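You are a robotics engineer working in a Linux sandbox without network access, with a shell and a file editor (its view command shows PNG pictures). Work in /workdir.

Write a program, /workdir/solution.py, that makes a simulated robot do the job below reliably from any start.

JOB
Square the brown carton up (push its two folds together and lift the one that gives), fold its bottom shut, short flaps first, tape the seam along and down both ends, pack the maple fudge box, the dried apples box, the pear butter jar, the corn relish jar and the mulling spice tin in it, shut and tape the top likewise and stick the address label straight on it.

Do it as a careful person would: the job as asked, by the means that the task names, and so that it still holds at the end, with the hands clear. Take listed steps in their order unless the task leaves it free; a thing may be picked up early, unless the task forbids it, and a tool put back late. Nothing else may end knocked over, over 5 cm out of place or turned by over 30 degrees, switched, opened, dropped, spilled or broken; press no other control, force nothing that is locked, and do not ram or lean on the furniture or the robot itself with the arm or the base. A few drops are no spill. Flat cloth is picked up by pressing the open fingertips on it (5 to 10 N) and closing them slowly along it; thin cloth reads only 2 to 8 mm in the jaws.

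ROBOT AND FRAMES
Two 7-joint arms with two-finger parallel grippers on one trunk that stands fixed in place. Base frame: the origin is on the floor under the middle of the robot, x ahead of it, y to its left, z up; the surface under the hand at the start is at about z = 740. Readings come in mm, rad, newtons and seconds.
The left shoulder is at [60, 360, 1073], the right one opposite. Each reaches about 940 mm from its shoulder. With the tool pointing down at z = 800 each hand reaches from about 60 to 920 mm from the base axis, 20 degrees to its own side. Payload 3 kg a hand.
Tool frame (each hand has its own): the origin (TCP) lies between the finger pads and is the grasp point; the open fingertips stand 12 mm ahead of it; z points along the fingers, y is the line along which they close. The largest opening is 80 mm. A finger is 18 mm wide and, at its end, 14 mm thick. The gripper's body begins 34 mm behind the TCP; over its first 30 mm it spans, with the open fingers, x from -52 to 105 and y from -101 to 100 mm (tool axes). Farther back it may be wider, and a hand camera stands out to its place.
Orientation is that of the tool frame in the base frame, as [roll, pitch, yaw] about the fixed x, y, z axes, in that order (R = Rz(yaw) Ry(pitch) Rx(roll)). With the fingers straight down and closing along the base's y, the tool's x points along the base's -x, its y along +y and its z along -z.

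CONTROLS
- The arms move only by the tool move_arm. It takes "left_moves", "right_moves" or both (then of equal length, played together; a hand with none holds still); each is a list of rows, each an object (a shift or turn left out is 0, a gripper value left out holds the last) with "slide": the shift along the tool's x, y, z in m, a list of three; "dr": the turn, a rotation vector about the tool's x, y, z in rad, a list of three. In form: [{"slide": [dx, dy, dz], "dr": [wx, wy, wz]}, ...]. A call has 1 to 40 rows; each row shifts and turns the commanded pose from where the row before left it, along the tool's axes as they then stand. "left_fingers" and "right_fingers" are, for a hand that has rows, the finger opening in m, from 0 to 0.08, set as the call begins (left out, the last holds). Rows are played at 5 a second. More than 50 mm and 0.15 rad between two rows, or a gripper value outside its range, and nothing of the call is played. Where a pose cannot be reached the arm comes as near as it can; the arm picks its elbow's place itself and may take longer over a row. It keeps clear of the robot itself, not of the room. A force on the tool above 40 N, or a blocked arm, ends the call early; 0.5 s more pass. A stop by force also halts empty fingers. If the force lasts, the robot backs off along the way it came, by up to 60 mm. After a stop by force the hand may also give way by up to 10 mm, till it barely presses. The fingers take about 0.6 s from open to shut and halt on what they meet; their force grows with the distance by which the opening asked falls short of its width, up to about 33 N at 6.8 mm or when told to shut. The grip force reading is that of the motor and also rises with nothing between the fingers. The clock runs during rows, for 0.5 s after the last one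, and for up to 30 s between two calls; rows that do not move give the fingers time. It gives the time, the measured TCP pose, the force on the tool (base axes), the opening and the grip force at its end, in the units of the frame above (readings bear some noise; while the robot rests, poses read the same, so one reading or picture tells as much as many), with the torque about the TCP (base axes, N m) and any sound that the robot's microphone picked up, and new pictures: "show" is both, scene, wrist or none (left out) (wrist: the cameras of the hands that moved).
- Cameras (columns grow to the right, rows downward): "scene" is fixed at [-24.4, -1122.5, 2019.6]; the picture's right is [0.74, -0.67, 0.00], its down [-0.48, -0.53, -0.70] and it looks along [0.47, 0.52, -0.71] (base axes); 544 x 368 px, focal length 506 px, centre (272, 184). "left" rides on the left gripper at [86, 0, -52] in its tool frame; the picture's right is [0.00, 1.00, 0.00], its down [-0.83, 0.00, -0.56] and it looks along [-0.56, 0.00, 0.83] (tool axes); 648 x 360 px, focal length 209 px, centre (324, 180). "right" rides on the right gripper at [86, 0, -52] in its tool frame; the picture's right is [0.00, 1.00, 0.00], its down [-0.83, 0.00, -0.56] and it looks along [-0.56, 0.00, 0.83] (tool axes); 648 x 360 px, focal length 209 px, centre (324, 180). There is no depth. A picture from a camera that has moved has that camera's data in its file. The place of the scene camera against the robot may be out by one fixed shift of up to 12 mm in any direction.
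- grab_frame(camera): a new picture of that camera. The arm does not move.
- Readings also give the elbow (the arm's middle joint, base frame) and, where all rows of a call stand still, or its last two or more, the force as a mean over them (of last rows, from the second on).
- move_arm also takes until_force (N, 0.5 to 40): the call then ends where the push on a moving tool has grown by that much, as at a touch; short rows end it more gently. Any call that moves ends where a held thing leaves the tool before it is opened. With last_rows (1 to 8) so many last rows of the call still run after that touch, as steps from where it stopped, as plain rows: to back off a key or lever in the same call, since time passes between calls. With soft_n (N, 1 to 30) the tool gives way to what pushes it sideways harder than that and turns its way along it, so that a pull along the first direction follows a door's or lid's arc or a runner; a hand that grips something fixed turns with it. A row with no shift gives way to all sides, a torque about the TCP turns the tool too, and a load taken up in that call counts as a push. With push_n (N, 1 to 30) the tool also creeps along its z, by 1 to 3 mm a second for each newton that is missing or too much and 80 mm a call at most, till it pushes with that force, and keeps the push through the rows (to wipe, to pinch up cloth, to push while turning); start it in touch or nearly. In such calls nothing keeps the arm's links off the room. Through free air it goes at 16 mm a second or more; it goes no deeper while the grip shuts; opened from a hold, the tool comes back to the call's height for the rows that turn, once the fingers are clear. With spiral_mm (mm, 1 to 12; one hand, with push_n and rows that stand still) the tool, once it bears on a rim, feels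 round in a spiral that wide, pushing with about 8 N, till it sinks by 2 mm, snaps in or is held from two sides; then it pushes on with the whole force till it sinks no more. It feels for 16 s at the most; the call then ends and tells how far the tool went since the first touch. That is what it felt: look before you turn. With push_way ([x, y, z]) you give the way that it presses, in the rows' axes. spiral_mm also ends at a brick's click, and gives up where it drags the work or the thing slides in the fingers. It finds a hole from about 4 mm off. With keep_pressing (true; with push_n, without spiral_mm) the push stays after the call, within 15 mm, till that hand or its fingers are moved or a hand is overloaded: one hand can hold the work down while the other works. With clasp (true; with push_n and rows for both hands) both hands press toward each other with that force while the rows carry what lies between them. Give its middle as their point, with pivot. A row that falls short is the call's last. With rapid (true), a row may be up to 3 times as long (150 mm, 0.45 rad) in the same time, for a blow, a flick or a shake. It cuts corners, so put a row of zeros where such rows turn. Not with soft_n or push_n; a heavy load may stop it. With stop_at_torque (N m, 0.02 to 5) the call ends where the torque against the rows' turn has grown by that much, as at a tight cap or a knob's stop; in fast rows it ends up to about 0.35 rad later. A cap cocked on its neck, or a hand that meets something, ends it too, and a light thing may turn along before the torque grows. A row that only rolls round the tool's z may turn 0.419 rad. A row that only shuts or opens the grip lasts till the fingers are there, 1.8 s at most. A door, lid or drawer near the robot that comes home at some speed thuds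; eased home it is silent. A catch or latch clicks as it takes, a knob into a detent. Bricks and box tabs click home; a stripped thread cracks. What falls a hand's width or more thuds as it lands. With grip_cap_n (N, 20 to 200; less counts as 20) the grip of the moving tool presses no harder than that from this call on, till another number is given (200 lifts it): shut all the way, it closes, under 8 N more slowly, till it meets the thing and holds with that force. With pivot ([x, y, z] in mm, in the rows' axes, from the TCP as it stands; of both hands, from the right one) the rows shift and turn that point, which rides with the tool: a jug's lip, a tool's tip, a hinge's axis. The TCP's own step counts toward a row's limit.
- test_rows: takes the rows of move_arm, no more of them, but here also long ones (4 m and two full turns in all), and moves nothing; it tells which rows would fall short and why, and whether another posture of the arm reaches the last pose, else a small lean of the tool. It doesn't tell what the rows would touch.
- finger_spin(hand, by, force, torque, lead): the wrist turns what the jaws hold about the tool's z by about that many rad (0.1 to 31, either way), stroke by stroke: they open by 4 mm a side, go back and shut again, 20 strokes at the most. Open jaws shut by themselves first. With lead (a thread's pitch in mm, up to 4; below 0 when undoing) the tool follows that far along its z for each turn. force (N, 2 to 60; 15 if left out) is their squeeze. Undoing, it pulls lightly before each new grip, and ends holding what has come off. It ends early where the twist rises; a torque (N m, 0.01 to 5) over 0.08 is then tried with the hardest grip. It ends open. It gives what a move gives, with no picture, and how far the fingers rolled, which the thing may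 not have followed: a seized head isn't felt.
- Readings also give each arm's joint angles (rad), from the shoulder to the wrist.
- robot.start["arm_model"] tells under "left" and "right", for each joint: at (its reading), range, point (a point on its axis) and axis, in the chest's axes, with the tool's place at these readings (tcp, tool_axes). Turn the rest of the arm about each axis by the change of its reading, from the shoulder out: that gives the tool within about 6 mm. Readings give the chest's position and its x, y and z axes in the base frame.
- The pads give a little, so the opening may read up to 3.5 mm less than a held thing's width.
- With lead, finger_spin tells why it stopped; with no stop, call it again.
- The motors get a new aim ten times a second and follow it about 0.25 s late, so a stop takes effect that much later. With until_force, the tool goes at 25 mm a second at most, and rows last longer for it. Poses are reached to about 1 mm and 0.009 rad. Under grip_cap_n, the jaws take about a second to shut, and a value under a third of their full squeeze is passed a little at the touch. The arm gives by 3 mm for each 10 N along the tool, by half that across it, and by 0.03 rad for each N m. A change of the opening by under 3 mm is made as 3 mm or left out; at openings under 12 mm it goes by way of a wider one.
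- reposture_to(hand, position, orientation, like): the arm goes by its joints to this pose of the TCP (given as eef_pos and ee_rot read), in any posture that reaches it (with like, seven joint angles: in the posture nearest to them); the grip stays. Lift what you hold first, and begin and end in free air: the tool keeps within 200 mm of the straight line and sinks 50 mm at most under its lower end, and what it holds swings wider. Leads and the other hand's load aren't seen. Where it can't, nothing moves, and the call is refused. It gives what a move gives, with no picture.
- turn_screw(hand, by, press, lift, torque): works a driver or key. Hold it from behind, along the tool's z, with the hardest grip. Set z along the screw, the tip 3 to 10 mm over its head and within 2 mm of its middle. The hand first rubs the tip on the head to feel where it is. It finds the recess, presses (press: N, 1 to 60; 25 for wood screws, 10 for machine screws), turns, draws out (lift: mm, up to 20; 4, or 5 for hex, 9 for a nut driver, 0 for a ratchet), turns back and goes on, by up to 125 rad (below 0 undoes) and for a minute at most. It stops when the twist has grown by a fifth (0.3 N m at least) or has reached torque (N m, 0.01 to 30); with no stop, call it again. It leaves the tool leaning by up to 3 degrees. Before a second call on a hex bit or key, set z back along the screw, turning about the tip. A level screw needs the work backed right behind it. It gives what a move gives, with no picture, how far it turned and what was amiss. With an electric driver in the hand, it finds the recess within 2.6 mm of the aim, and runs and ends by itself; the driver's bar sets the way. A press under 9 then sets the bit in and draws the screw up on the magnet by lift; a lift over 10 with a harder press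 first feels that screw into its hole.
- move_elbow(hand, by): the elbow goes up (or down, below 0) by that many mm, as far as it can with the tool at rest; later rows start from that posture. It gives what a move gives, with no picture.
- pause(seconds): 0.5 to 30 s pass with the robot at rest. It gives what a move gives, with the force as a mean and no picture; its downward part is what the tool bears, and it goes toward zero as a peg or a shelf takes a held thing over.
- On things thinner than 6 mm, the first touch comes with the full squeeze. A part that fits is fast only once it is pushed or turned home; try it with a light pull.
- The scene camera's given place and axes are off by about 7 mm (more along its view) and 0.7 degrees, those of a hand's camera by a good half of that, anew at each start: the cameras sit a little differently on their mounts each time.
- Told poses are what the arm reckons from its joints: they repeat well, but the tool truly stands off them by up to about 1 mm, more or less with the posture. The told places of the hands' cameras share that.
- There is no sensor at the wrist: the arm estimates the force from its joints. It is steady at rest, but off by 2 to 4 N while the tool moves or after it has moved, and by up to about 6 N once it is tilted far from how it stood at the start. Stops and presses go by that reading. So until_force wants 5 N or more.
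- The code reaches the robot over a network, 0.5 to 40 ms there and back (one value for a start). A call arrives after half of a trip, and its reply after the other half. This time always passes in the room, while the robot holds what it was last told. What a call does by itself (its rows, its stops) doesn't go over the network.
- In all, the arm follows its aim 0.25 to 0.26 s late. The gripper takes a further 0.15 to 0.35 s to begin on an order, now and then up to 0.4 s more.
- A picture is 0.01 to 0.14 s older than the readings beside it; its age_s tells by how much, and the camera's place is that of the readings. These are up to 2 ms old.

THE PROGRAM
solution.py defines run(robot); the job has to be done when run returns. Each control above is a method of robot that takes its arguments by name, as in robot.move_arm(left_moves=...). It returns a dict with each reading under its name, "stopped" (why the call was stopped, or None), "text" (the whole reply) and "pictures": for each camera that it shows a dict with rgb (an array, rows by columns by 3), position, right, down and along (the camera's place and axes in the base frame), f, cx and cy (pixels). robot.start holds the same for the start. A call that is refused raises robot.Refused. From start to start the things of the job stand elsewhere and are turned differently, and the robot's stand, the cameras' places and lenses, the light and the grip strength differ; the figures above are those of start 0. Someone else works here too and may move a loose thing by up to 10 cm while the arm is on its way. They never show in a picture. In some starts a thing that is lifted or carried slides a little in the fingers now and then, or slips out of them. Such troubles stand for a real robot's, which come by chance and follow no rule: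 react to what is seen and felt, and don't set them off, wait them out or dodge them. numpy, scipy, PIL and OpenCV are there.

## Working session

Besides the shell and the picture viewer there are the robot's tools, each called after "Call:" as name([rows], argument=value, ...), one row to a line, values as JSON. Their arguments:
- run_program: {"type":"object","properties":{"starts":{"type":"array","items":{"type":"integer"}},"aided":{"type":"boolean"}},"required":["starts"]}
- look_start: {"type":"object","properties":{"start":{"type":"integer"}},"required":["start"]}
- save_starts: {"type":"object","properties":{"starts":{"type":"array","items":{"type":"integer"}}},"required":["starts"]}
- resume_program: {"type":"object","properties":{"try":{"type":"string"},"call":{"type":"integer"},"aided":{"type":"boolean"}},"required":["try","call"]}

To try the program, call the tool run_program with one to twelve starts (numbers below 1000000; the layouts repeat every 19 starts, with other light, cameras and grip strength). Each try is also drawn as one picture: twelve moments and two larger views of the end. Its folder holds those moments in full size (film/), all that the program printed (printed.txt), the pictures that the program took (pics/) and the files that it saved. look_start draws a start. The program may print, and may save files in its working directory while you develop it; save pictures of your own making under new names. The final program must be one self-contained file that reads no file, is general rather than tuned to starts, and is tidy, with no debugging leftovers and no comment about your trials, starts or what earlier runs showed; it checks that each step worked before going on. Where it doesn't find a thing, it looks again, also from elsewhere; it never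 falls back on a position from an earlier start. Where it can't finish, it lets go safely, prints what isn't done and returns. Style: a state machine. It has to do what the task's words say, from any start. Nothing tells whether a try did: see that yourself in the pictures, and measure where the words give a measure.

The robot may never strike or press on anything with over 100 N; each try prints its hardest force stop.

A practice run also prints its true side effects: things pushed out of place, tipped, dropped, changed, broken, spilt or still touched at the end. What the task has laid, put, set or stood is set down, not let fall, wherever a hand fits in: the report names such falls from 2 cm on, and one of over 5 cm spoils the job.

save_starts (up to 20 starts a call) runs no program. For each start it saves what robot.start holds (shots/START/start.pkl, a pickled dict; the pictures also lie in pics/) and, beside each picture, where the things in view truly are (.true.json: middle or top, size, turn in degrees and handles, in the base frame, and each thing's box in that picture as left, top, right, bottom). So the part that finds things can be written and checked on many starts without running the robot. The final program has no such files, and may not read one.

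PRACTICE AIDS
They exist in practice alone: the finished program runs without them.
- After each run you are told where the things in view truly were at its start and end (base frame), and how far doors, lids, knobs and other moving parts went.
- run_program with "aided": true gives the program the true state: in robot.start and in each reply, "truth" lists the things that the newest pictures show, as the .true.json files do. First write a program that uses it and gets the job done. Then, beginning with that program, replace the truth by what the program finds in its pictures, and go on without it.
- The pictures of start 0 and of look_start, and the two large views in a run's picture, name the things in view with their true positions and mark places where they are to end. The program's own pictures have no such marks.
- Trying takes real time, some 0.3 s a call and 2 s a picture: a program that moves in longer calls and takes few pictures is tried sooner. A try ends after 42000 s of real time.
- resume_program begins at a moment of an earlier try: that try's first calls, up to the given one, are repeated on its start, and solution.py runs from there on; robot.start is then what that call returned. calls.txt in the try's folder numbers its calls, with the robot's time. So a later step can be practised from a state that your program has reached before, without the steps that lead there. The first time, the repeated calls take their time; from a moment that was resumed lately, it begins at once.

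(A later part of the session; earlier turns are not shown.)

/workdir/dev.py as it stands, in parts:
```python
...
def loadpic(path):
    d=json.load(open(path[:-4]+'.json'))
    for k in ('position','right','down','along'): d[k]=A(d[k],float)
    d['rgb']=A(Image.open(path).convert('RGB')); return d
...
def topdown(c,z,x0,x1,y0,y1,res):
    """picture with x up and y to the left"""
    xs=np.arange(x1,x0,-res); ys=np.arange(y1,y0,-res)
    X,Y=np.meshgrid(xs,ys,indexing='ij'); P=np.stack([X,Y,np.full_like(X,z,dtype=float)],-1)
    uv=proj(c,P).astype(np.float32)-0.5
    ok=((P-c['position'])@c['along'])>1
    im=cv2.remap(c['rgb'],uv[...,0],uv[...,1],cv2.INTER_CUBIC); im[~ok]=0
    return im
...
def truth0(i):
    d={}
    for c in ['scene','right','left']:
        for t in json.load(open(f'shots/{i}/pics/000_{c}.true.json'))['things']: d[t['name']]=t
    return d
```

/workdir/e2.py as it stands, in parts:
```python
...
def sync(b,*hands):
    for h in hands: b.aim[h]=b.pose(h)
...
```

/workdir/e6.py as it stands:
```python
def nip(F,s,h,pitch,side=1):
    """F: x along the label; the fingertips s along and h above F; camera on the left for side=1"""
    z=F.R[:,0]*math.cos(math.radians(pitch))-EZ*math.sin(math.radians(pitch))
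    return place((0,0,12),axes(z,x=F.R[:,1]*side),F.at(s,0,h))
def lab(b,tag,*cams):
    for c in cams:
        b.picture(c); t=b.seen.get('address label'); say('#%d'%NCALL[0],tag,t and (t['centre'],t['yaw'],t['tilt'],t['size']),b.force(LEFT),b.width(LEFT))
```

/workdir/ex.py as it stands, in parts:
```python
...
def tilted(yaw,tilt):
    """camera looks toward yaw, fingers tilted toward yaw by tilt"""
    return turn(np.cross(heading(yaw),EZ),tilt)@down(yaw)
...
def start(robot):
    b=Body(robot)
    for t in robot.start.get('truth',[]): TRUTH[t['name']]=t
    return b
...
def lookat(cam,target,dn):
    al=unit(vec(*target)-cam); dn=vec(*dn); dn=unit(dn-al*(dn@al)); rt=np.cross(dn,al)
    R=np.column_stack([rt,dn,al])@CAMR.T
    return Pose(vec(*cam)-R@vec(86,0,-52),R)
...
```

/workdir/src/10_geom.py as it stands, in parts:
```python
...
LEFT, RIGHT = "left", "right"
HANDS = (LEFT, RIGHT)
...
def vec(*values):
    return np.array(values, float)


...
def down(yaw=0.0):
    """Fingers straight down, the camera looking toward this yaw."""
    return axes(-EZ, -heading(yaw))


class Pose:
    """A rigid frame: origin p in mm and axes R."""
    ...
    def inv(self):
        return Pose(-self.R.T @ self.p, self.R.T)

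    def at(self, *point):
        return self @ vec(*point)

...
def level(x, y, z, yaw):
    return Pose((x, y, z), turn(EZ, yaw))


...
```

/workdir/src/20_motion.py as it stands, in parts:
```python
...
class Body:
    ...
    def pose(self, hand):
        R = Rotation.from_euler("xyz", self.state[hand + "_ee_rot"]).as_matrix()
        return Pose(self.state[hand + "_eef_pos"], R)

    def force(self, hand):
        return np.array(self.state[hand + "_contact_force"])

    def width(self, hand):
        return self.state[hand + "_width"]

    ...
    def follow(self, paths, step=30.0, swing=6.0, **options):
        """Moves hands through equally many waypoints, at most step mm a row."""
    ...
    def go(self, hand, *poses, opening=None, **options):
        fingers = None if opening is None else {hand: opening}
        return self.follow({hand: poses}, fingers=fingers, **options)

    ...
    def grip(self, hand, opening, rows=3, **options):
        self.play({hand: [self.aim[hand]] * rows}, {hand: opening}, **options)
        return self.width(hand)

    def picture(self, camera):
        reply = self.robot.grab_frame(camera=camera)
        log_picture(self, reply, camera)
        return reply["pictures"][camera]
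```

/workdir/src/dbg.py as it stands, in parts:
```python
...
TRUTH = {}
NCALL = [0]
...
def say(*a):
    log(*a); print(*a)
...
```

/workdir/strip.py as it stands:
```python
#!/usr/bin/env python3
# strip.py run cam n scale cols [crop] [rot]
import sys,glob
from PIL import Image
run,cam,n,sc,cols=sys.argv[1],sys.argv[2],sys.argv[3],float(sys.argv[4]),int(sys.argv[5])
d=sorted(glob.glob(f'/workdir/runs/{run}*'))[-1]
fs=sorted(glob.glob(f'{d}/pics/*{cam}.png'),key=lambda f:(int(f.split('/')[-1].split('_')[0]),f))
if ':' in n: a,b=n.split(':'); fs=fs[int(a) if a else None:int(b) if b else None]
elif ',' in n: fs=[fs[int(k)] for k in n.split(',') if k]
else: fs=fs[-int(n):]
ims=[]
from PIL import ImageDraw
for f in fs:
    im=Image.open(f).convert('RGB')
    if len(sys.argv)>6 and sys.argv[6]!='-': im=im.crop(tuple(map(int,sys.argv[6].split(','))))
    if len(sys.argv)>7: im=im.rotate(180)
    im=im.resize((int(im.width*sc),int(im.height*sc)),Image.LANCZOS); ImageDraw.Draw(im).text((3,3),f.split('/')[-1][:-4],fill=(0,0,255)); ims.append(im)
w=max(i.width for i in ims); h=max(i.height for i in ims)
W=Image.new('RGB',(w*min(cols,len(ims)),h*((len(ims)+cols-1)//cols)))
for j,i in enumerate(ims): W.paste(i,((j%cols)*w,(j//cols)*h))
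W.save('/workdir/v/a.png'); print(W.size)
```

```bash
cd /workdir && cat e2.py e3.py e4.py e5.py mk.sh; cat dev.py fake.py off.py
```

```text
def clasp_pose(C,side,theta,phi,gap):
    """C: frame at the middle of the clasp; side +1 is the right hand's wall"""
    y=C.R[:,1]; R=turn(y,-theta)@leaning(-side*y,90-phi)
    return place((0,0,12),R,C.p+side*y*(78.5+gap+9*abs(math.sin(math.radians(phi)))))
def clasp(b,keys,F,**o):
    return b.follow({h:[clasp_pose(F.moved(vec(0,0,z)),s,t,p,g) for z,t,p,g in keys] for h,s in ((LEFT,-1),(RIGHT,1))},**o)
def roll_keys(g,z0=130):
    K=[(z0+40,0,25,g)]
    for t in range(10,181,10):
        K.append((np.interp(t,[0,40,100,180],[z0+40,190,180,186.5-z0+40]),t,np.interp(t,[0,80,180],[25,-22,-35]),g))
    return K
def sync(b,*hands):
    for h in hands: b.aim[h]=b.pose(h)
def gun_back(b,G):
    p1=Pose((650,-520,1060),down(0)); p2=p1.swung(p1.p,EX,75); g=G@GRIP
    b.go(RIGHT,p2,step=20,swing=4); b.go(RIGHT,p1,swing=4); b.go(RIGHT,g.raised(850),step=20,swing=4); sync(b,RIGHT)
    b.go(RIGHT,g.raised(785),step=12); b.go(RIGHT,g.raised(770),step=4); b.grip(RIGHT,55); b.go(RIGHT,g.raised(950))
def fs(b,tag): say('#%d'%NCALL[0],tag,B.R.T@b.force(LEFT),B.R.T@b.force(RIGHT))
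def flip(b):
    F=B
    clasp(b,[(330,0,60,90)],F,fingers={LEFT:80,RIGHT:80}); sync(b,*HANDS)
    clasp(b,[(200,0,35,50),(130,0,25,12)],F); sync(b,*HANDS); fs(b,'before')
    clasp(b,[(130,0,25,-3)],F,step=3); fs(b,'clasp'); tell(b,'','scene')
    K=roll_keys(-3)
    for i in (0,5,10,15):
        clasp(b,K[i:i+5],F,step=12,swing=4); fs(b,K[i:i+5][-1][1]); tell(b,'','scene')
    clasp(b,[(57,180,-35,-3)],F,step=6); fs(b,'down')
    clasp(b,[(57,180,-35,10)],F,step=4); clasp(b,[(120,180,-35,60),(260,180,-50,110)],F); tell(b,'done','scene')
def flip2(b,F0,F1,z0=135,g=-4):
    both=lambda F,z,t,p,g:{h:clasp_pose(F.moved(vec(0,0,z)),s,t,p,g) for h,s in ((LEFT,-1),(RIGHT,1))}
    def run_(keys,**o):
        ps=[both(*k) for k in keys]; return b.follow({h:[p[h] for p in ps] for h in HANDS},**o)
    run_([(F0,z0,0,13,12)],step=10); sync(b,*HANDS)
    run_([(F0,z0,0,13,g)],step=4); fs(b,'clasp')
    run_([(F0,z0+40,0,13,g)],step=6); tell(b,'up','scene')
    z1=186.5-z0
    K=[(F0.toward(F1,min(1,t/60)),np.interp(t,[0,40,100,180],[z0+40,190,180,z1+40]),t,np.interp(t,[0,90],[13,-13]),g) for t in range(10,181,10)]
    run_(K,step=12,swing=4); fs(b,'rolled'); tell(b,'','scene')
    run_([(F1,z1,180,-13,g)],step=6); fs(b,'down')
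    run_([(F1,z1,180,-13,10)],step=4); run_([(F1,130,180,-25,50),(F1,300,180,-55,110)]); tell(b,'done','scene')
def sc(b): return math.sin(math.radians(b)),math.cos(math.radians(b))
def out_pose(side,b,r,tilt=15):
    s,c=sc(b); edge=np.interp(b,[-100,-50],[-9,9])
    return place((edge,0,12),leaning(-side*B.R[:,1],tilt),B.at(0,side*(76.75-r*s-1.75*c),top-1.75+r*c-1.75*s))
SIDES=((LEFT,-1),(RIGHT,1))
def fold_out(b,last=-150):
    b.follow({h:[Pose(B.at(0,s*220,330),down(-15))] for h,s in SIDES},fingers={LEFT:60,RIGHT:60})
    b.follow({h:[out_pose(s,6,130)] for h,s in SIDES}); sync(b,*HANDS)
    b.follow({h:[out_pose(s,8,60)] for h,s in SIDES},step=15)
    for keys in (((0,60),(-20,58),(-45,55),(-70,52),(-90,50)),((-105,48),(-120,46)),((-135,45),),((last,45),)):
        b.follow({h:[out_pose(s,*k) for k in keys] for h,s in SIDES},step=6); fs(b,keys[-1]); tell(b,'',RIGHT)
    b.follow({h:[out_pose(s,*k) for k in ((-120,50),(-90,55),(-60,70),(-50,130))] for h,s in SIDES},step=10); tell(b,'out','scene',LEFT,RIGHT)
HEIGHT={'maple fudge box':36,'dried apples box':44,'pear butter jar':47,'corn relish jar':47,'mulling spice tin':40}
WIDTH={'maple fudge box':48,'dried apples box':50,'pear butter jar':48,'corn relish jar':48,'mulling spice tin':54}
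def pack(b,name,x,y,end,pitch,over=9,lean=0,off=0):
    """end=+1: camera at the near end"""
    it=tp(name); h=LEFT
    ty=B.yaw-180 if end>0 else B.yaw-360
    py=(it.yaw if 'box' in name else ty); py=ty+wrap(py-ty,180)
    pt=(0,0,12-over/2)
    g=place(pt,tilted(py,pitch-lean),vec(*it.p[:2],740+HEIGHT[name]-over/2)-heading(py)*off)
    mid=Pose((600,150,1000),down((py+ty)/2))
    b.go(h,Pose((600,200,1000),down(-100)),g.raised(900),opening=WIDTH[name]+22); sync(b,h); b.go(h,g.raised(820),g,step=15); w=b.grip(h,0,grip_cap_n=20)
    t=place(pt,tilted(ty,pitch),B.at(x,y,0)); z=822+abs(pitch)*0.25
    b.go(h,g.raised(830),step=10); b.go(h,g.raised(980),t.raised(980),step=25); sync(b,h)
    b.go(h,t.raised(860),step=20); b.go(h,t.raised(z),step=6); say(name,w,b.width(h),b.force(h),b.pose(h).p[2]-z)
    b.grip(h,WIDTH[name]+4,grip_cap_n=200); b.go(h,t.raised(860),step=10); b.go(h,t.raised(1000))
    b.picture(h); s=b.seen.get(name); say('  ->',s and (B.inv()@vec(*s['centre']),s['yaw'],s['tilt']),b.seen.get('brown carton',{}).get('centre'))
ROLLER=vec(238,-33,0)
def sflap(end,b,r,tilt):
    s,c=sc(b)
    return place((-9,0,12) if b<90-tilt else (9,0,12),leaning(-end*B.R[:,0],tilt),B.at(end*(106.75-r*s+1.75*c),0,top-5.75+r*c+1.75*s))
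def lflap(side,b,r,tilt,x=-28):
    s,c=sc(b); edge=np.interp(b-(90-tilt),[-8,8],[-9,9])
    return place((edge,0,12),leaning(-side*B.R[:,1],tilt),B.at(x,side*(76.75-r*s+1.75*c),top-1.75+r*c+1.75*s))
def top_short(b):
    T={LEFT:(1,12),RIGHT:(-1,4)}
    b.follow({LEFT:[Pose((520,150,1080),down(-100)),sflap(1,-10,150,12)],RIGHT:[Pose((680,-300,1080),down(80)),sflap(-1,-10,150,4)]},fingers={LEFT:50,RIGHT:50}); sync(b,*HANDS)
    b.follow({h:[sflap(e,-14,60,t)] for h,(e,t) in T.items()},step=15)
    for keys in (((0,58),(20,56),(45,50),(70,42),(90,34)),((105,30),(120,30))):
        b.follow({h:[sflap(e,*k,t) for k in keys] for h,(e,t) in T.items()},step=6); fs(b,keys[-1]); tell(b,'',RIGHT)
    b.follow({h:[sflap(e,*k,t) for k in ((90,28),(40,40),(-10,80),(-15,150))] for h,(e,t) in T.items()},step=15); tell(b,'short',RIGHT,LEFT)
def top_long(b):
    b.go(RIGHT,Pose(B.at(-40,220,300),down(75)),opening=70)
    b.follow({LEFT:[span(125).moved(B.R[:,0]*60),span(120),span(55)],RIGHT:[lflap(1,-70,190,40),lflap(1,-95,120,55),lflap(1,-98,58,60)]},fingers={LEFT:80,RIGHT:70}); sync(b,*HANDS)
    b.go(LEFT,span(-6),step=8); tell(b,'span',LEFT,'scene'); fs(b,'')
    b.go(RIGHT,*[lflap(1,*p) for p in ((-75,56,62),(-50,58,68),(-25,62,74),(0,66,78),(15,64,78),(30,62,78),(45,58,78),(62,52,82),(78,46,86),(94,42,89))],step=6); fs(b,'near')
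    b.go(LEFT,span(60),span(120),step=20); tell(b,'',LEFT)
    b.go(LEFT,lflap(-1,-40,170,20,20),lflap(-1,-95,120,50,20),lflap(-1,-98,58,55,20))
    b.go(LEFT,*[lflap(-1,*p,55,20) for p in ((-75,56),(-50,56),(-25,58),(0,60),(25,58),(50,52))],step=8); fs(b,'far')
    b.go(LEFT,lflap(-1,0,80,50,20),lflap(-1,-10,130,30,20),hook(-8,125)); tell(b,'',LEFT)
    b.go(LEFT,hook(-20,66))
    b.go(LEFT,*[hook(*p).moved(B.R[:,1]*min(4,p[0]/3)) for p in ((0,64),(20,60),(45,52),(70,44),(92,40))],step=6)
    P=b.aim[RIGHT].moved(vec(0,0,8)+B.R[:,1]*3); b.go(RIGHT,P,P.moved(B.R[:,1]*70))
    b.go(LEFT,b.aim[LEFT].moved(vec(0,0,-8)),step=4); tell(b,'held','scene',LEFT); fs(b,'')
def roller_at(b): return B.inv()@((b.pose(RIGHT)@GRIP.inv())@ROLLER)-vec(0,0,top)
def bear(b,x,h,lean,way,want):
    """advances the roller until it lags behind its aim; returns the aim that presses as wanted"""
    way=vec(*way); at=vec(x,h)
    for k in range(7):
        b.go(RIGHT,rol(*at,lean),step=3); r=roller_at(b)[[0,2]]; lag=(at-r)@way
        say('#%d bear'%NCALL[0],at,r,round(lag,1),B.R.T@b.force(RIGHT),b.width(RIGHT))
        if lag>0.55*want: return at+way*(want-lag)
        at=at+way*3
def tape(b):
    b.go(RIGHT,rol(-190,40,-15),rol(-140,-52,-22),swing=4,step=16); sync(b,RIGHT); gt(b)
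    x,_=bear(b,-117,-52,-22,(1,0),4.5)
    b.go(RIGHT,*[rol(*p) for p in ((x,-50,-22),(x,-4,-22),(x,9,-22),(x+6,16,-18),(x+16,16,-10))],step=4,swing=3)
    _,h=bear(b,x+16,9,-10,(0,-1),3.3)
    b.go(RIGHT,rol(x+110,h,-10),step=5); st(b,'half')
    b.go(LEFT,b.aim[LEFT].moved(vec(0,0,35)+B.R[:,0]*20),step=8); sync(b,LEFT)
    b.go(LEFT,b.aim[LEFT].moved(B.R[:,0]*20-B.R[:,1]*140),opening=20)
    b.go(LEFT,hold2(40,x=30,y=-110),hold2(12,x=30)); b.go(LEFT,hold2(-5,x=30),step=4); fs(b,'hold2')
    e=x+116+120.5
    b.go(RIGHT,*[rol(*p) for p in ((e-80,h,0),(e-40,h,12),(e-16,h+1,22),(e-3,h+1,30),(e+7,2,40),(e+8,-8,50),(e+5,-15,55))],step=4,swing=3); st(b,'corner')
    x2,_=bear(b,e-4,-16,55,(-1,0),3.5)
    b.go(RIGHT,rol(x2,-56,55),step=4); st(b,'w')
    for L in (44,39,35,31):
        b.go(RIGHT,rol(x2+(44-L)*.3,-56,L),swing=2); st(b,'tilt %d'%L)
        if 'snap' in b.state['text']: break
    b.go(RIGHT,rol(150,-56,L),step=5); b.go(RIGHT,rol(200,0,30),step=12)
    b.go(LEFT,b.aim[LEFT].moved(vec(0,0,40)),step=8); b.go(LEFT,Pose((560,200,1100),down(-60)))
    b.go(RIGHT,rol(180,100,20),rol(0,100,0),rol(-150,100,0),step=25)
def pick_gun2(b):
    global GRIP
    b.go(RIGHT,b.aim[RIGHT].moved(vec(0,-30,200)))
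    b.repose(RIGHT,Pose((600,-520,1000),down(0)),np.radians([-10,0,0,130,0,50,-10]))
    b.go(RIGHT,Pose((650,-600,1000),down(0)),opening=55); b.picture(RIGHT); G0=gun_pose()
    for k in range(3):
        G=gun_pose(); g=G@GRIP
        b.go(RIGHT,g.raised(820),opening=55); sync(b,RIGHT); b.go(RIGHT,g,step=15); b.grip(RIGHT,0,grip_cap_n=200)
        b.go(RIGHT,g.raised(800),step=5)
        b.picture(RIGHT); c=b.pose(RIGHT).inv()@vec(*b.seen['red tape gun']['centre']); say('in hand',c)
        if abs(c[2])<4: break
        b.go(RIGHT,g,step=6); b.grip(RIGHT,55); b.go(RIGHT,g.raised(850)); b.picture(RIGHT)
    p1=Pose((650,-520,1060),down(0))
    b.go(RIGHT,g.raised(850),p1,step=14,swing=3)
    b.go(RIGHT,p1.swung(p1.p,EX,75),swing=4); return G0
#!/bin/bash
# mk.sh experiment.py : solution.py = library + debugging + experiment
cd /workdir; cat src/[0-9]*.py src/dbg.py "$@" > solution.py; python3 -c "import ast;ast.parse(open('solution.py').read())"
import numpy as np, json, pickle, cv2, glob, os
from PIL import Image
A=np.array
def loadpic(path):
    d=json.load(open(path[:-4]+'.json'))
    for k in ('position','right','down','along'): d[k]=A(d[k],float)
    d['rgb']=A(Image.open(path).convert('RGB')); return d
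def proj(c,P):
    d=A(P,float)-c['position']; z=d@c['along']
    return np.stack([c['cx']+c['f']*(d@c['right'])/z, c['cy']+c['f']*(d@c['down'])/z],-1)
def ray(c,u,v): return c['along']+(u-c['cx'])/c['f']*c['right']+(v-c['cy'])/c['f']*c['down']
def onz(c,u,v,z):
    r=ray(c,u,v); return c['position']+r*(z-c['position'][2])/r[2]
def topdown(c,z,x0,x1,y0,y1,res):
    """picture with x up and y to the left"""
    xs=np.arange(x1,x0,-res); ys=np.arange(y1,y0,-res)
    X,Y=np.meshgrid(xs,ys,indexing='ij'); P=np.stack([X,Y,np.full_like(X,z,dtype=float)],-1)
    uv=proj(c,P).astype(np.float32)-0.5
    ok=((P-c['position'])@c['along'])>1
    im=cv2.remap(c['rgb'],uv[...,0],uv[...,1],cv2.INTER_CUBIC); im[~ok]=0
    return im
def grid(im,x1,y1,res,step=100):
    im=im.copy()
    for x in range(-2000,2000,step):
        r=int((x1-x)/res)
        if 0<=r<im.shape[0]: cv2.line(im,(0,r),(im.shape[1],r),(0,255,255),1); cv2.putText(im,str(x),(2,r-2),0,0.4,(0,0,255),1)
        c=int((y1-x)/res)
        if 0<=c<im.shape[1]: cv2.line(im,(c,0),(c,im.shape[0]),(0,255,255),1); cv2.putText(im,str(x),(c+2,12),0,0.4,(0,0,255),1)
    return im
def truth0(i):
    d={}
    for c in ['scene','right','left']:
        for t in json.load(open(f'shots/{i}/pics/000_{c}.true.json'))['things']: d[t['name']]=t
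    return d
"""offline stand-in for the robot: traces the rows by IK, tells reach and clearances"""
exec(open('/workdir/off.py').read())
import itertools
def _parts(w):
    h=w/2
    return [((-10,h,-12),(10,h+15,12)),((-10,-h-15,-12),(10,-h,12)),((-10,h,-37),(10,h+26,-12)),((-10,-h-26,-37),(10,-h,-12)),
      ((-17,-102,-58),(17,102,-37)),((-25,-102,-80),(25,102,-58)),((-31,-102,-102),(31,102,-80)),((-52,-15,-82),(-28,15,-48)),((75,-16,-88),(112,16,-52)),((30,-16,-106),(100,16,-80))]
PN=['tip','tip','fing','fing','body1','body2','body3','black','cam','bracket']
def _pts(lo,hi,s=9):
    ax=[np.linspace(a,b,max(2,int((b-a)/s)+1)) for a,b in zip(lo,hi)]
    g=np.array(list(itertools.product(*ax))); on=((g==lo)|(g==hi)).any(1); return g[on]
_C={}
def hand_pts(w):
    w=round(w)
    if w not in _C:
        ps=[_pts(np.array(a,float),np.array(b,float)) for a,b in _parts(w)]
        _C[w]=(np.vstack(ps),np.concatenate([[n]*len(p) for n,p in zip(PN,ps)]))
    return _C[w]
def boxd(P,lo,hi):
    d=np.maximum(np.array(lo)-P,P-np.array(hi)); return np.linalg.norm(np.maximum(d,0),axis=1)+np.minimum(d.max(1),0)
def balls(h,q):
    T,pt,ax=CH[h].forward(q); out=[]
    for z in (-140,-170,-205,-235): out.append((T.at(0,0,z),46 if z>-150 else 52,'wrist'))
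    out.append((pt[5],62,'j6'))
    el=pt[3]
    for s in np.linspace(0.15,1,7): out.append((pt[5]+(el-pt[5])*s,58+12*s,'fore'))
    for s in np.linspace(0.2,1,4): out.append((el+(pt[0]-el)*s,72,'upper'))
    return out
class Fake:
    Refused=Exception
    def __init__(s,q=None,w=(80,80)):
        s.q=dict(q or Q0); s.w=dict(zip(HANDS,w)); s.cmd={h:CH[h].forward(s.q[h])[0] for h in HANDS}; s.n=0; s.t=0
        s.obst={}; s.held={}; s.tag=''; s.limit=12
        s.start=dict(s.reply(),arm_model=S0['arm_model']); s.start['chest position']=S0['chest position']
    def reply(s):
        r={'stopped':None,'text':'','time_s':s.t,'pictures':{c:None for c in ('left','right','scene')}}
        for h in HANDS:
            r[h+'_eef_pos']=s.cmd[h].p; r[h+'_ee_rot']=Rotation.from_matrix(s.cmd[h].R).as_euler('xyz'); r[h+'_contact_force']=np.zeros(3); r[h+'_width']=s.w[h]; r[h+'_joint angles']=s.q[h]
        return r
    def check(s,worst):
        def note(k,d): worst[k]=min(worst.get(k,1e9),d)
        W={}; Bl={h:balls(h,s.q[h]) for h in HANDS}
        for h in HANDS:
            p,n=hand_pts(s.w[h]); 
            if h in s.held: p=np.vstack([p,s.held[h]]); n=np.concatenate([n,['held']*len(s.held[h])])
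            W[h]=(s.cmd[h]@p,n)
        for h,o in ((LEFT,RIGHT),(RIGHT,LEFT)):
            P,n=W[h]; Q=s.cmd[o].inv()@P
            if np.linalg.norm(s.cmd[h].p-s.cmd[o].p)<600:
                for (lo,hi),m in zip(_parts(s.w[o]),PN):
                    d=boxd(Q,lo,hi); i=d.argmin(); note('%s%s-%s%s'%(h[0].upper(),n[i],o[0].upper(),m),d[i])
            for c,r,m in Bl[o]:
                d=np.linalg.norm(P-c,axis=1)-r; i=d.argmin(); note('%s%s-%s%s'%(h[0].upper(),n[i],o[0].upper(),m),d[i])
            for name,(F,lo,hi) in s.obst.items():
                k=~np.isin(n,['tip']); d=boxd(F.inv()@P[k],lo,hi); i=d.argmin(); note('%s%s-%s'%(h[0].upper(),n[k][i],name),d[i])
                for c,r,m in Bl[h]: note('%s%s-%s'%(h[0].upper(),m,name),boxd((F.inv()@c)[None],lo,hi)[0]-r)
        for c,r,m in Bl[LEFT]:
            for c2,r2,m2 in Bl[RIGHT]: note('L%s-R%s'%(m,m2),np.linalg.norm(c-c2)-r-r2)
    def move_arm(s,**k):
        s.n+=1; worst={}; fails=[]
        n=len(k.get('left_moves') or k.get('right_moves'))
        for h in HANDS:
            if h+'_fingers' in k: s.w[h]=k[h+'_fingers']*1000
        for i in range(n):
            for h in HANDS:
                if h+'_moves' in k:
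                    r=k[h+'_moves'][i]; s.cmd[h]=s.cmd[h]@Pose(np.array(r['slide'])*1000,Rotation.from_rotvec(r['dr']).as_matrix())
                    q=CH[h].solve(s.cmd[h],s.q[h])
                    if q is None: fails.append(h[0].upper()+str(i))
                    else: s.q[h]=q
            s.check(worst)
        s.t+=n*0.2+0.5
        bad=sorted((d,k) for k,d in worst.items() if d<s.limit)[:5]
        print(s.n,s.tag,' '.join('%s%s'%(h[0].upper(),np.degrees(s.q[h]).round().astype(int).tolist()) for h in HANDS if h+'_moves' in k).replace(', ',' '),('UNREACH %s..%s/%d'%(fails[0],fails[-1],n)) if fails else '',' '.join('%s:%d'%(k,d) for d,k in bad))
        return s.reply()
    def reposture_to(s,hand,position,orientation,like):
        s.n+=1; P=Pose(position,Rotation.from_euler('xyz',orientation).as_matrix()); q=CH[hand].solve(P,like,rounds=100)
        print(s.n,'repose',None if q is None else np.degrees(q).round()); s.q[hand]=q; s.cmd[hand]=P; return s.reply()
    def grab_frame(s,camera): return s.reply()
    def pause(s,seconds): return s.reply()
def log_call(*a): pass
def log_picture(*a): pass
def tell(*a): pass
def where(*a): pass
def say(*a): pass
TABLE=(Pose(),(540,-1000,700),(1200,450,740))
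import glob,pickle
for f in sorted(glob.glob('/workdir/src/[0-9]*.py'))+['/workdir/src/dbg.py']: exec(compile(open(f).read(),f,'exec'))
S0=pickle.load(open('/workdir/shots/0/start.pkl','rb'))
CH={h:Chain(S0['arm_model'][h],Pose(S0['chest position'])) for h in HANDS}
Q0={h:np.array(S0[h+'_joint angles']) for h in HANDS}
def reach(h,pose,tries=4):
    rng=np.random.default_rng(0)
    for k in range(tries):
        q=CH[h].solve(pose,Q0[h]+(rng.normal(size=7)*0.7 if k else 0),rounds=60)
        if q is not None: return q
exec(open('/workdir/ex.py').read())
def trace(h,poses,q=None,show=True):
    q=Q0[h] if q is None else q
    last=CH[h].forward(q)[0]
    for P in poses:
        mm,dg=last.gap(P); n=max(1,int(max(mm/30,dg/6))+1)
        for i in range(n):
            r=CH[h].solve(last.toward(P,(i+1)/n),q)
            if r is None: print('fail',i,n,np.degrees(q).round()); return None
            q=r
        last=P
        if show: print(P.p.round(),np.degrees(q).round(),'elbow',CH[h].forward(q)[1][3].round(),'wrist',CH[h].forward(q)[1][5].round())
    return q
```

```bash
cd /workdir && cat > e1.py <<'EOF'
def run(robot):
    global B,top
    b=start(robot); B=level(642,-101.5,740,163); top=114.75
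    T=B@level(57,-28,top,180)
    def rel(tag,*cams):
        for c in cams:
            b.picture(c); t=b.seen.get('address label'); say('#%d'%NCALL[0],tag,t and (T.inv()@vec(*t['centre']),t['yaw'],t['tilt']),T.R.T@b.force(LEFT),b.width(LEFT),T.inv()@b.pose(LEFT).at(0,0,12))
    b.go(RIGHT,Pose((680,-380,1050),down(90)))
    b.follow({RIGHT:[lookat(T.at(50,-200,70),T.at(50,0,10),(0,0,1))],LEFT:[nip(T,42,110,40)]}); sync(b,LEFT); rel('',RIGHT,LEFT)
    for s,h in ((42,80),(42,70),(38,60),(28,45),(20,28),(15,13)):
        b.go(LEFT,nip(T,s,h,40),step=4); rel('%d %d'%(s,h),RIGHT)
    b.go(LEFT,nip(T,15,16,40),step=4); b.grip(LEFT,8); rel('open',RIGHT)
    b.go(LEFT,nip(T,-10,18,40),step=4); rel('back',RIGHT)
    b.go(LEFT,nip(T,-40,60,40),step=8); rel('away',RIGHT,LEFT)
EOF
./mk.sh ex.py e0.py e2.py e3.py e4.py e6.py e1.py; tail -3 runs/055_start9/calls.txt
```

```text
357 709.2 s move_arm
358 709.2 s grab_frame
359 709.3 s grab_frame
```

Call:
resume_program(try="055_start9", call=358, aided=true)

```text
start 9: the program ran to its end; ended at 732 s after 24 calls; force stops 0; side effects: dried apples box was let fall 3 cm into its place; pear butter jar was let fall 3 cm into its place; mulling spice tin was let fall 3 cm into its place; picture: runs/056_start9/film.png
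truly, at the start (base frame, mm): brown carton middle [727.0, -182.0, 742.0], turned -106.0 degrees; maple fudge box middle [707.0, 4.0, 758.0], turned 53.0 degrees; brown carton inside top [680.0, -169.0, 818.0], turned -106.0 degrees; dried apples box middle [704.0, 121.0, 762.0], turned 91.0 degrees; pear butter jar middle [726.0, 271.0, 763.0], turned 123.0 degrees; corn relish jar middle [620.0, 98.0, 763.0], turned -109.0 degrees; mulling spice tin middle [610.0, 195.0, 760.0], turned 166.0 degrees; address label middle [881.0, 99.0, 815.0], turned -112.0 degrees; brown carton back bottom flap middle [596.0, -301.0, 751.0], turned to 0.0 degrees (shut 90.0, open 0.0); brown carton back wall middle [687.0, -327.0, 751.0], turned to 178.0 degrees (shut 90.0, open 0.0); brown carton front bottom flap middle [637.0, -157.0, 742.0], turned to 0.0 degrees (shut 90.0, open 0.0); brown carton back top flap middle [777.0, -352.0, 751.0], turned to 0.0 degrees (shut 90.0, open 0.0); brown carton left bottom flap middle [649.0, -129.0, 748.0], turned to 0.0 degrees (shut 90.0, open 0.0); brown carton left wall middle [735.0, -153.0, 748.0], turned to 2.0 degrees (shut 90.0, open 0.0); label feeder middle [905.0, 89.0, 777.0], turned -112.0 degrees; brown carton front top flap middle [818.0, -208.0, 742.0], turned to 0.0 degrees (shut 90.0, open 0.0)
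truly, at the end (base frame, mm): brown carton middle [620.0, -175.0, 797.0], turned 164.0 degrees; maple fudge box middle [683.0, 347.0, 758.0], turned -3.0 degrees; address label middle [648.0, -75.0, 855.0], turned -107.0 degrees; brown carton right top flap middle [573.0, -80.0, 849.0], turned to 89.9 degrees (shut 90.0, open 0.0); brown carton front top flap middle [631.0, -139.0, 853.0], turned to 90.2 degrees (shut 90.0, open 0.0); brown carton back top flap middle [646.0, -63.0, 853.0], turned to 90.3 degrees (shut 90.0, open 0.0); brown carton right wall middle [536.0, -71.0, 797.0], turned to 87.4 degrees (shut 90.0, open 0.0); brown carton back wall middle [657.0, -26.0, 797.0], turned to 92.6 degrees (shut 90.0, open 0.0); label feeder middle [905.0, 89.0, 777.0], turned -112.0 degrees
truly, parts that move: brown carton back bottom flap turns from 90 (shut) to 0 (open) degrees: 0 at the start, 0 to 0 on the way, 0 at the end; brown carton back wall turns from 90 (shut) to 0 (open) degrees: 178 at the start, 92.6 to 178 on the way, 92.6 at the end; brown carton front bottom flap turns from 90 (shut) to 0 (open) degrees: 0 at the start, 0 to 0 on the way, 0 at the end; brown carton back top flap turns from 90 (shut) to 0 (open) degrees: 0 at the start, 0 to 90.3 on the way, 90.3 at the end; brown carton left bottom flap turns from 90 (shut) to 0 (open) degrees: 0 at the start, 0 to 0 on the way, 0 at the end; brown carton left wall turns from 90 (shut) to 0 (open) degrees: 2 at the start, 2 to 87.4 on the way, 87.4 at the end; brown carton front top flap turns from 90 (shut) to 0 (open) degrees: 0 at the start, 0 to 90.3 on the way, 90.2 at the end; brown carton left top flap turns from 90 (shut) to 0 (open) degrees: 90 at the start, 89.9 to 90 on the way,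 89.9 at the end
#3  (array([70.5, -0.3, 75.2]), -107.0, 50) [0.7 1.1 0.5] 0.3 [ 41.4   0.7 110.3]
#4  (array([70.2,  0.6, 75.2]), -107.0, 50) [0.7 1.1 0.5] 0.3 [ 41.4   0.7 110.3]
#6 42 80 (array([69.5, -0.6, 44.2]), -107.0, 52) [0.6 2.8 1.1] 0.3 [41.6 -0.3 79.9]
#8 42 70 (array([74.9, -1.1, 38.2]), -107.0, 44) [0.1 0.9 1.1] 0.3 [41.8 -0.5 69.9]
#10 38 60 (array([74.6, -0.1, 33.2]), -107.0, 37) [1.  2.  0.7] 0.3 [37.5  0.1 59.4]
#12 28 45 (array([67.6, -1.2, 25.2]), -107.0, 26) [-0.   1.5  1.1] 0.3 [27.  -0.1 44.2]
#14 20 28 (array([63.2, -0.5, 17.2]), -107.0, 13) [0.4 0.7 0.5] 0.3 [19.9  0.1 27.3]
#16 15 13 (array([60.1, -0.4, 11.2]), -107.0, 1) [1.3 3.6 8.7] 0.3 [16.2 -0.2 16.3]
#19 open (array([58.2, -1. , 10.2]), -107.0, 0) [-0.2  2.4  1. ] 8.5 [15.7 -0.4 16.8]
#21 back (array([55. , -0.9,  0.2]), -107.0, 0) [0.7 0.4 0.9] 8.5 [-10.1   0.6  17.1]
#23 away (array([55. , -0.9,  0.2]), -107.0, 0) [-0.6  1.6  0.6] 8.5 [-40.1   0.   58.3]
#24 away (array([55. , -0.9,  0.2]), -107.0, 0) [-0.6  1.6  0.6] 8.5 [-40.1   0.   58.3]
```

```bash
cd /workdir && python3 strip.py 056 right 9 1.3 3 170,70,500,270 r
```

```text
(1287, 780)
```

View /workdir/v/a.png

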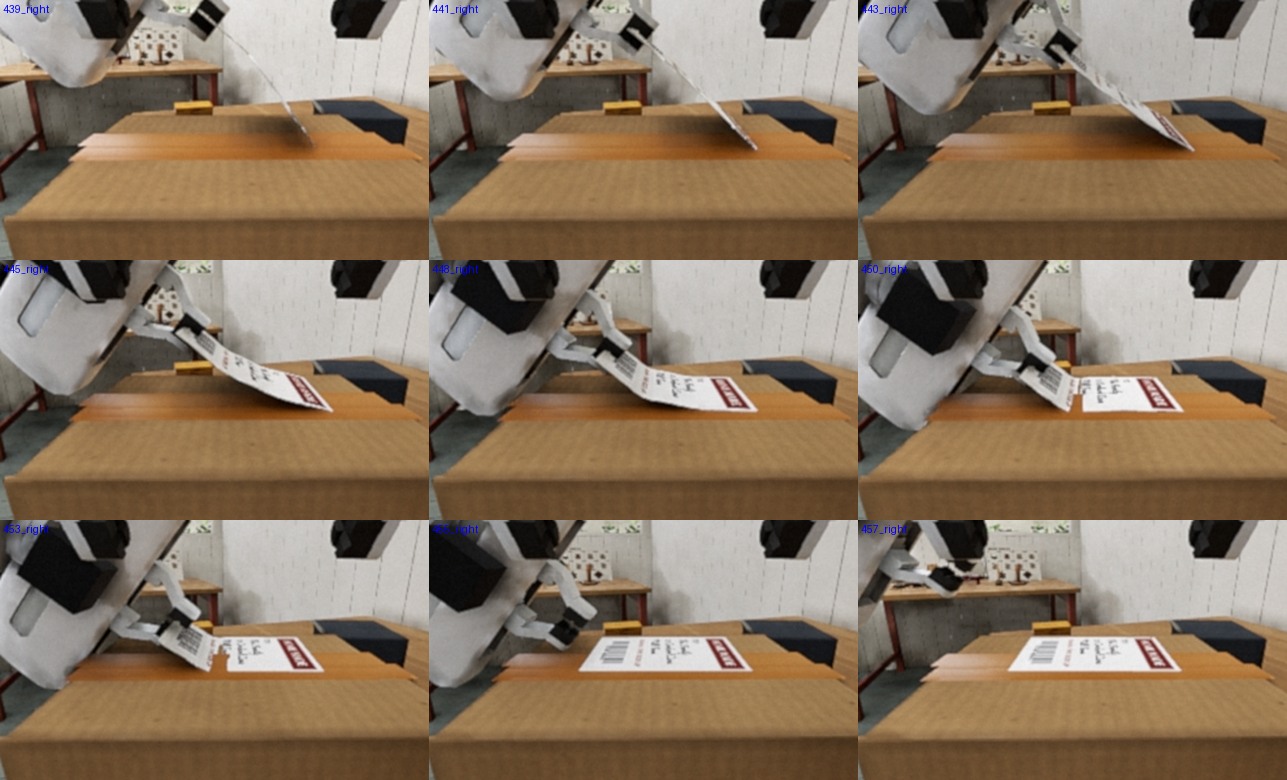

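```bash
cd /workdir && cat lay.py; python3 lay.py; python3 - <<'EOF'
from dev import *
for i in range(19):
    t=truth0(i); s=pickle.load(open(f'shots/{i}/start.pkl','rb'))
    g=t.get('red tape gun'); c=t['brown carton']; f=t.get('label feeder'); l=[v for k,v in t.items() if 'leaf' in k or 'card' in k]
    print(i,c['centre'],c['yaw'],'gun',g and (g['handles'],g['yaw']),'feed',f and (f['centre'],f['yaw']),[ (v['centre'],v['yaw']) for v in l],np.round(s['left_eef_pos']),np.round(s['right_eef_pos']))
EOF
```

```text
from dev import *
def rect(im,T,c,size,yaw,col,th=1):
    a=np.radians(yaw); u=A([np.cos(a),np.sin(a)]); v=A([-u[1],u[0]])
    P=[T(A(c[:2])+sx*u*size[0]/2+sy*v*size[1]/2) for sx,sy in((1,1),(1,-1),(-1,-1),(-1,1))]
    cv2.polylines(im,[A(P,np.int32)],True,col,th)
if __name__=='__main__':
  ims=[]
  for i in range(19):
    t=truth0(i); im=np.full((170,330,3),255,np.uint8)
    T=lambda p:(int((480-p[1])/4),int((1120-p[0])/4))
    for x in (540,700,900): cv2.line(im,T((x,480)),T((x,-840)),(220,220,220))
    for y in (0,-360,360): cv2.line(im,T((440,y)),T((1120,y)),(220,220,220))
    for n,d in t.items():
        if 'flap' in n or 'wall' in n or 'inside' in n or 'size' not in d: continue
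        col=(200,0,0) if 'gun' in n else (0,0,0) if 'feeder' in n else (150,100,0) if 'carton' in n else (0,0,255) if 'label' in n else (0,150,0)
        c=d['centre']; 
        if n=='brown carton':
            a=np.radians(d['yaw']); rect(im,T,A(c[:2])+75*A([np.cos(a),np.sin(a)]),(360,262),d['yaw'],col); continue
        rect(im,T,c,d['size'],d['yaw'],col)
    cv2.putText(im,str(i),(3,14),0,0.5,(0,0,0)); cv2.rectangle(im,(0,0),(329,169),(0,0,0)); ims.append(im)
    print(i,[ (n.split()[-1],[int(v) for v in d['centre'][:2]],int(d['yaw'])) for n,d in t.items() if n in('label feeder','red tape gun','brown carton')],len([n for n in t if n.split()[-1] in('box','jar','tin')]))
  ims.append(ims[0]*0)
  Image.fromarray(np.vstack([np.hstack(ims[k:k+4]) for k in range(0,20,4)])).save('v/a.png')
0 [('carton', [713, -334], -105)] 5
1 [('carton', [731, -300], -75)] 5
2 [('carton', [706, -224], -88), ('feeder', [864, -47], -98)] 5
3 [('carton', [725, -246], -86), ('feeder', [855, 25], -91)] 5
4 [('carton', [749, -267], -91)] 5
5 [('carton', [785, -216], -87)] 5
6 [('carton', [719, -239], -113)] 5
7 [('carton', [758, -255], -84), ('feeder', [861, 30], -90)] 5
8 [('carton', [672, -370], -81)] 5
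9 [('carton', [727, -182], -106), ('feeder', [905, 89], -112)] 5
10 [('carton', [678, -311], -74), ('feeder', [887, 34], -76)] 5
11 [('carton', [791, -364], -105)] 5
12 [('carton', [712, -207], -82), ('feeder', [883, 110], -60)] 5
13 [('carton', [743, -163], -98)] 5
14 [('carton', [706, -227], -79), ('feeder', [868, -8], -89)] 5
15 [('carton', [700, -202], -105)] 5
16 [('carton', [714, -249], -85)] 5
17 [('carton', [726, -178], -98)] 5
18 [('carton', [669, -227], -74), ('feeder', [870, -3], -105)] 5
0 [713.0, -334.0, 742.0] -105.0 gun None feed None [] [ 616.  133. 1014.] [ 560. -414. 1024.]
1 [731.0, -300.0, 742.0] -75.0 gun None feed None [] [429. 561. 991.] [ 574. -381. 1012.]
2 [706.0, -224.0, 742.0] -88.0 gun None feed ([864.0, -47.0, 777.0], -98.0) [] [607. 112. 997.] [ 492. -255. 1057.]
3 [725.0, -246.0, 742.0] -86.0 gun None feed ([855.0, 25.0, 777.0], -91.0) [] [ 590.  136. 1048.] [ 524. -320. 1075.]
4 [749.0, -267.0, 742.0] -91.0 gun None feed None [] [ 503.  182. 1082.] [ 492. -283. 1021.]
5 [785.0, -216.0, 742.0] -87.0 gun None feed None [] [551. 155. 987.] [ 637. -286. 1080.]
6 [719.0, -239.0, 742.0] -113.0 gun None feed None [] [574. 217. 991.] [ 528. -307.  999.]
7 [758.0, -255.0, 742.0] -84.0 gun None feed ([861.0, 30.0, 777.0], -90.0) [] [ 639.  135. 1062.] [ 432. -327. 1025.]
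8 [672.0, -370.0, 742.0] -81.0 gun None feed None [] [ 441.  536. 1030.] [ 440. -454. 1079.]
9 [727.0, -182.0, 742.0] -106.0 gun None feed ([905.0, 89.0, 777.0], -112.0) [] [ 660.  188. 1029.] [ 574. -318.  997.]
10 [678.0, -311.0, 742.0] -74.0 gun None feed ([887.0, 34.0, 777.0], -76.0) [] [ 608.  127. 1035.] [ 409. -338. 1004.]
11 [791.0, -364.0, 742.0] -105.0 gun None feed None [] [ 480.   70. 1015.] [ 511. -377. 1020.]
12 [712.0, -207.0, 742.0] -82.0 gun None feed ([883.0, 110.0, 777.0], -60.0) [] [ 670.  200. 1016.] [ 547. -258. 1020.]
13 [743.0, -163.0, 742.0] -98.0 gun None feed None [] [ 627.  305. 1010.] [ 538. -188.  986.]
14 [706.0, -227.0, 742.0] -79.0 gun None feed ([868.0, -8.0, 777.0], -89.0) [] [648. 196. 977.] [ 614. -304. 1064.]
15 [700.0, -202.0, 742.0] -105.0 gun None feed None [] [ 580.  234. 1070.] [ 458. -276. 1035.]
16 [714.0, -249.0, 742.0] -85.0 gun None feed None [] [ 514.  139. 1053.] [ 471. -289.  985.]
17 [726.0, -178.0, 742.0] -98.0 gun None feed None [] [586. 249. 989.] [ 587. -291. 1045.]
18 [669.0, -227.0, 742.0] -74.0 gun None feed ([870.0, -3.0, 777.0], -105.0) [] [ 638.  168. 1079.] [ 506. -218. 1082.]
```

View /workdir/v/a.png

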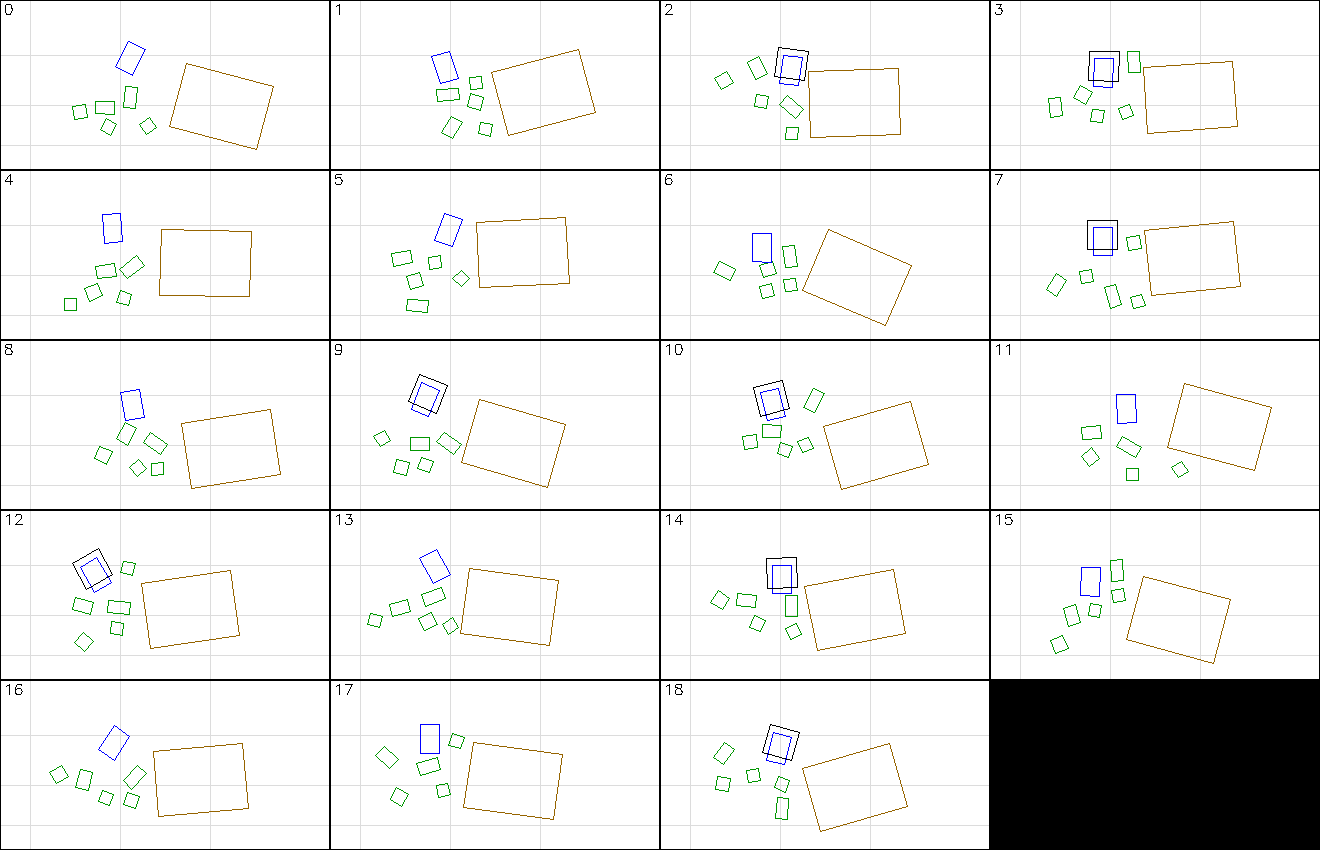

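```bash
cd /workdir && python3 - <<'EOF'
from dev import *
ims=[]
for i in range(19):
    c=loadpic(f'shots/{i}/pics/000_scene.png'); im=topdown(c,740,440,1240,-1000,640,5)
    for x in (540,700,900): cv2.line(im,(0,int((1240-x)/5)),(12,int((1240-x)/5)),(255,0,0))
    for y in (-720,-360,0,360): cv2.line(im,(int((640-y)/5),148),(int((640-y)/5),160),(255,0,0))
    cv2.putText(im,str(i),(3,14),0,0.5,(0,0,255)); ims.append(im)
ims.append(ims[0]*0)
Image.fromarray(np.vstack([np.hstack(ims[k:k+4]) for k in range(0,20,4)])).save('v/a.png')
EOF
```

```text
(no output)
```

View /workdir/v/a.png

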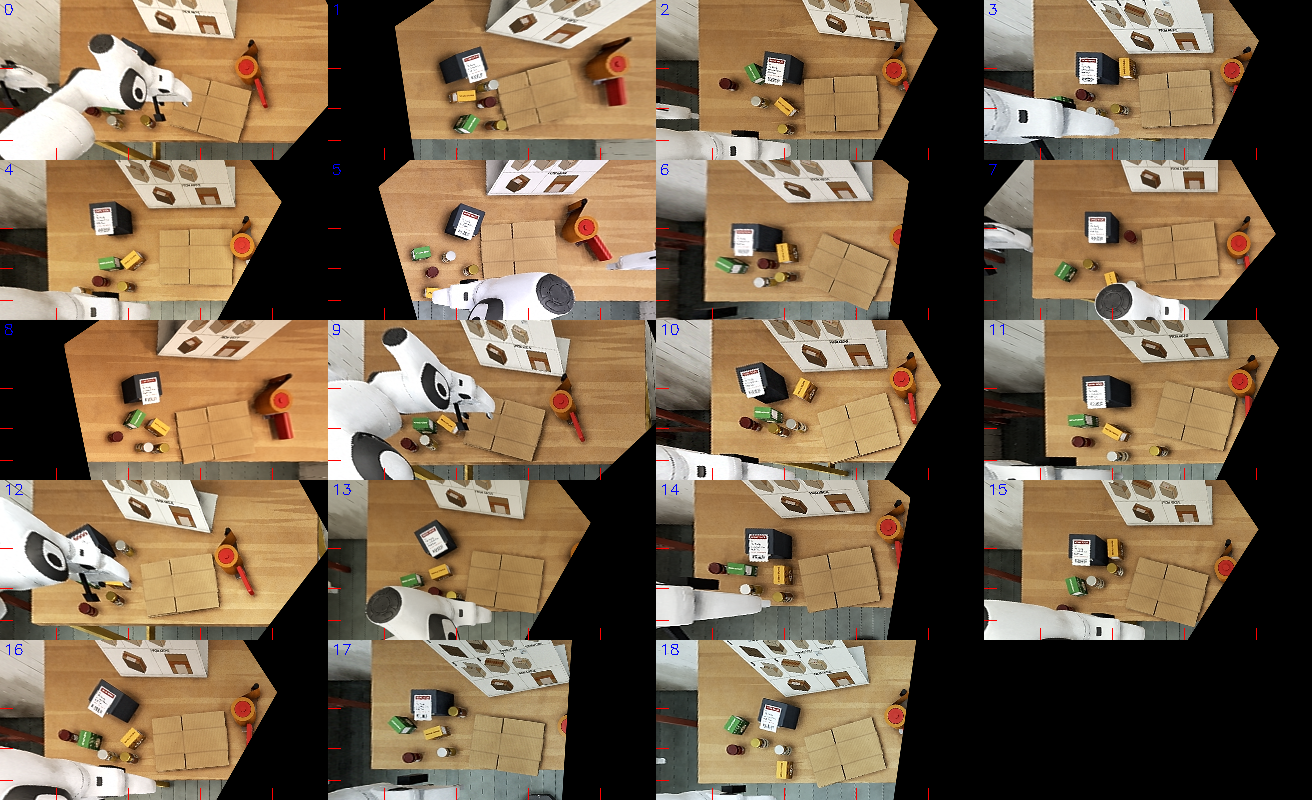

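```bash
cd /workdir && cat > e1.py <<'EOF'
import pickle
def run(robot):
    b=start(robot); data=[]
    V=[((620,150,1010,0,0),(620,-380,1010,0,0)),
       ((700,130,960,-80,-20),(700,-480,960,-80,-20)),
       ((620,-20,960,60,5),(700,-450,960,80,5))]
    for l,r in V:
        b.follow({h:[Pose(p[:3],tilted(p[3],p[4]))] for h,p in ((LEFT,l),(RIGHT,r))},step=45,swing=8)
        for h in HANDS:
            c=b.picture(h); data.append(dict(c,hand=h,tool=(b.pose(h).p,b.pose(h).R),width=b.width(h)))
    pickle.dump(dict(views=data,truth=TRUTH),open('survey.pkl','wb'))
EOF
./mk.sh ex.py e1.py
```

```text
(no output)
```

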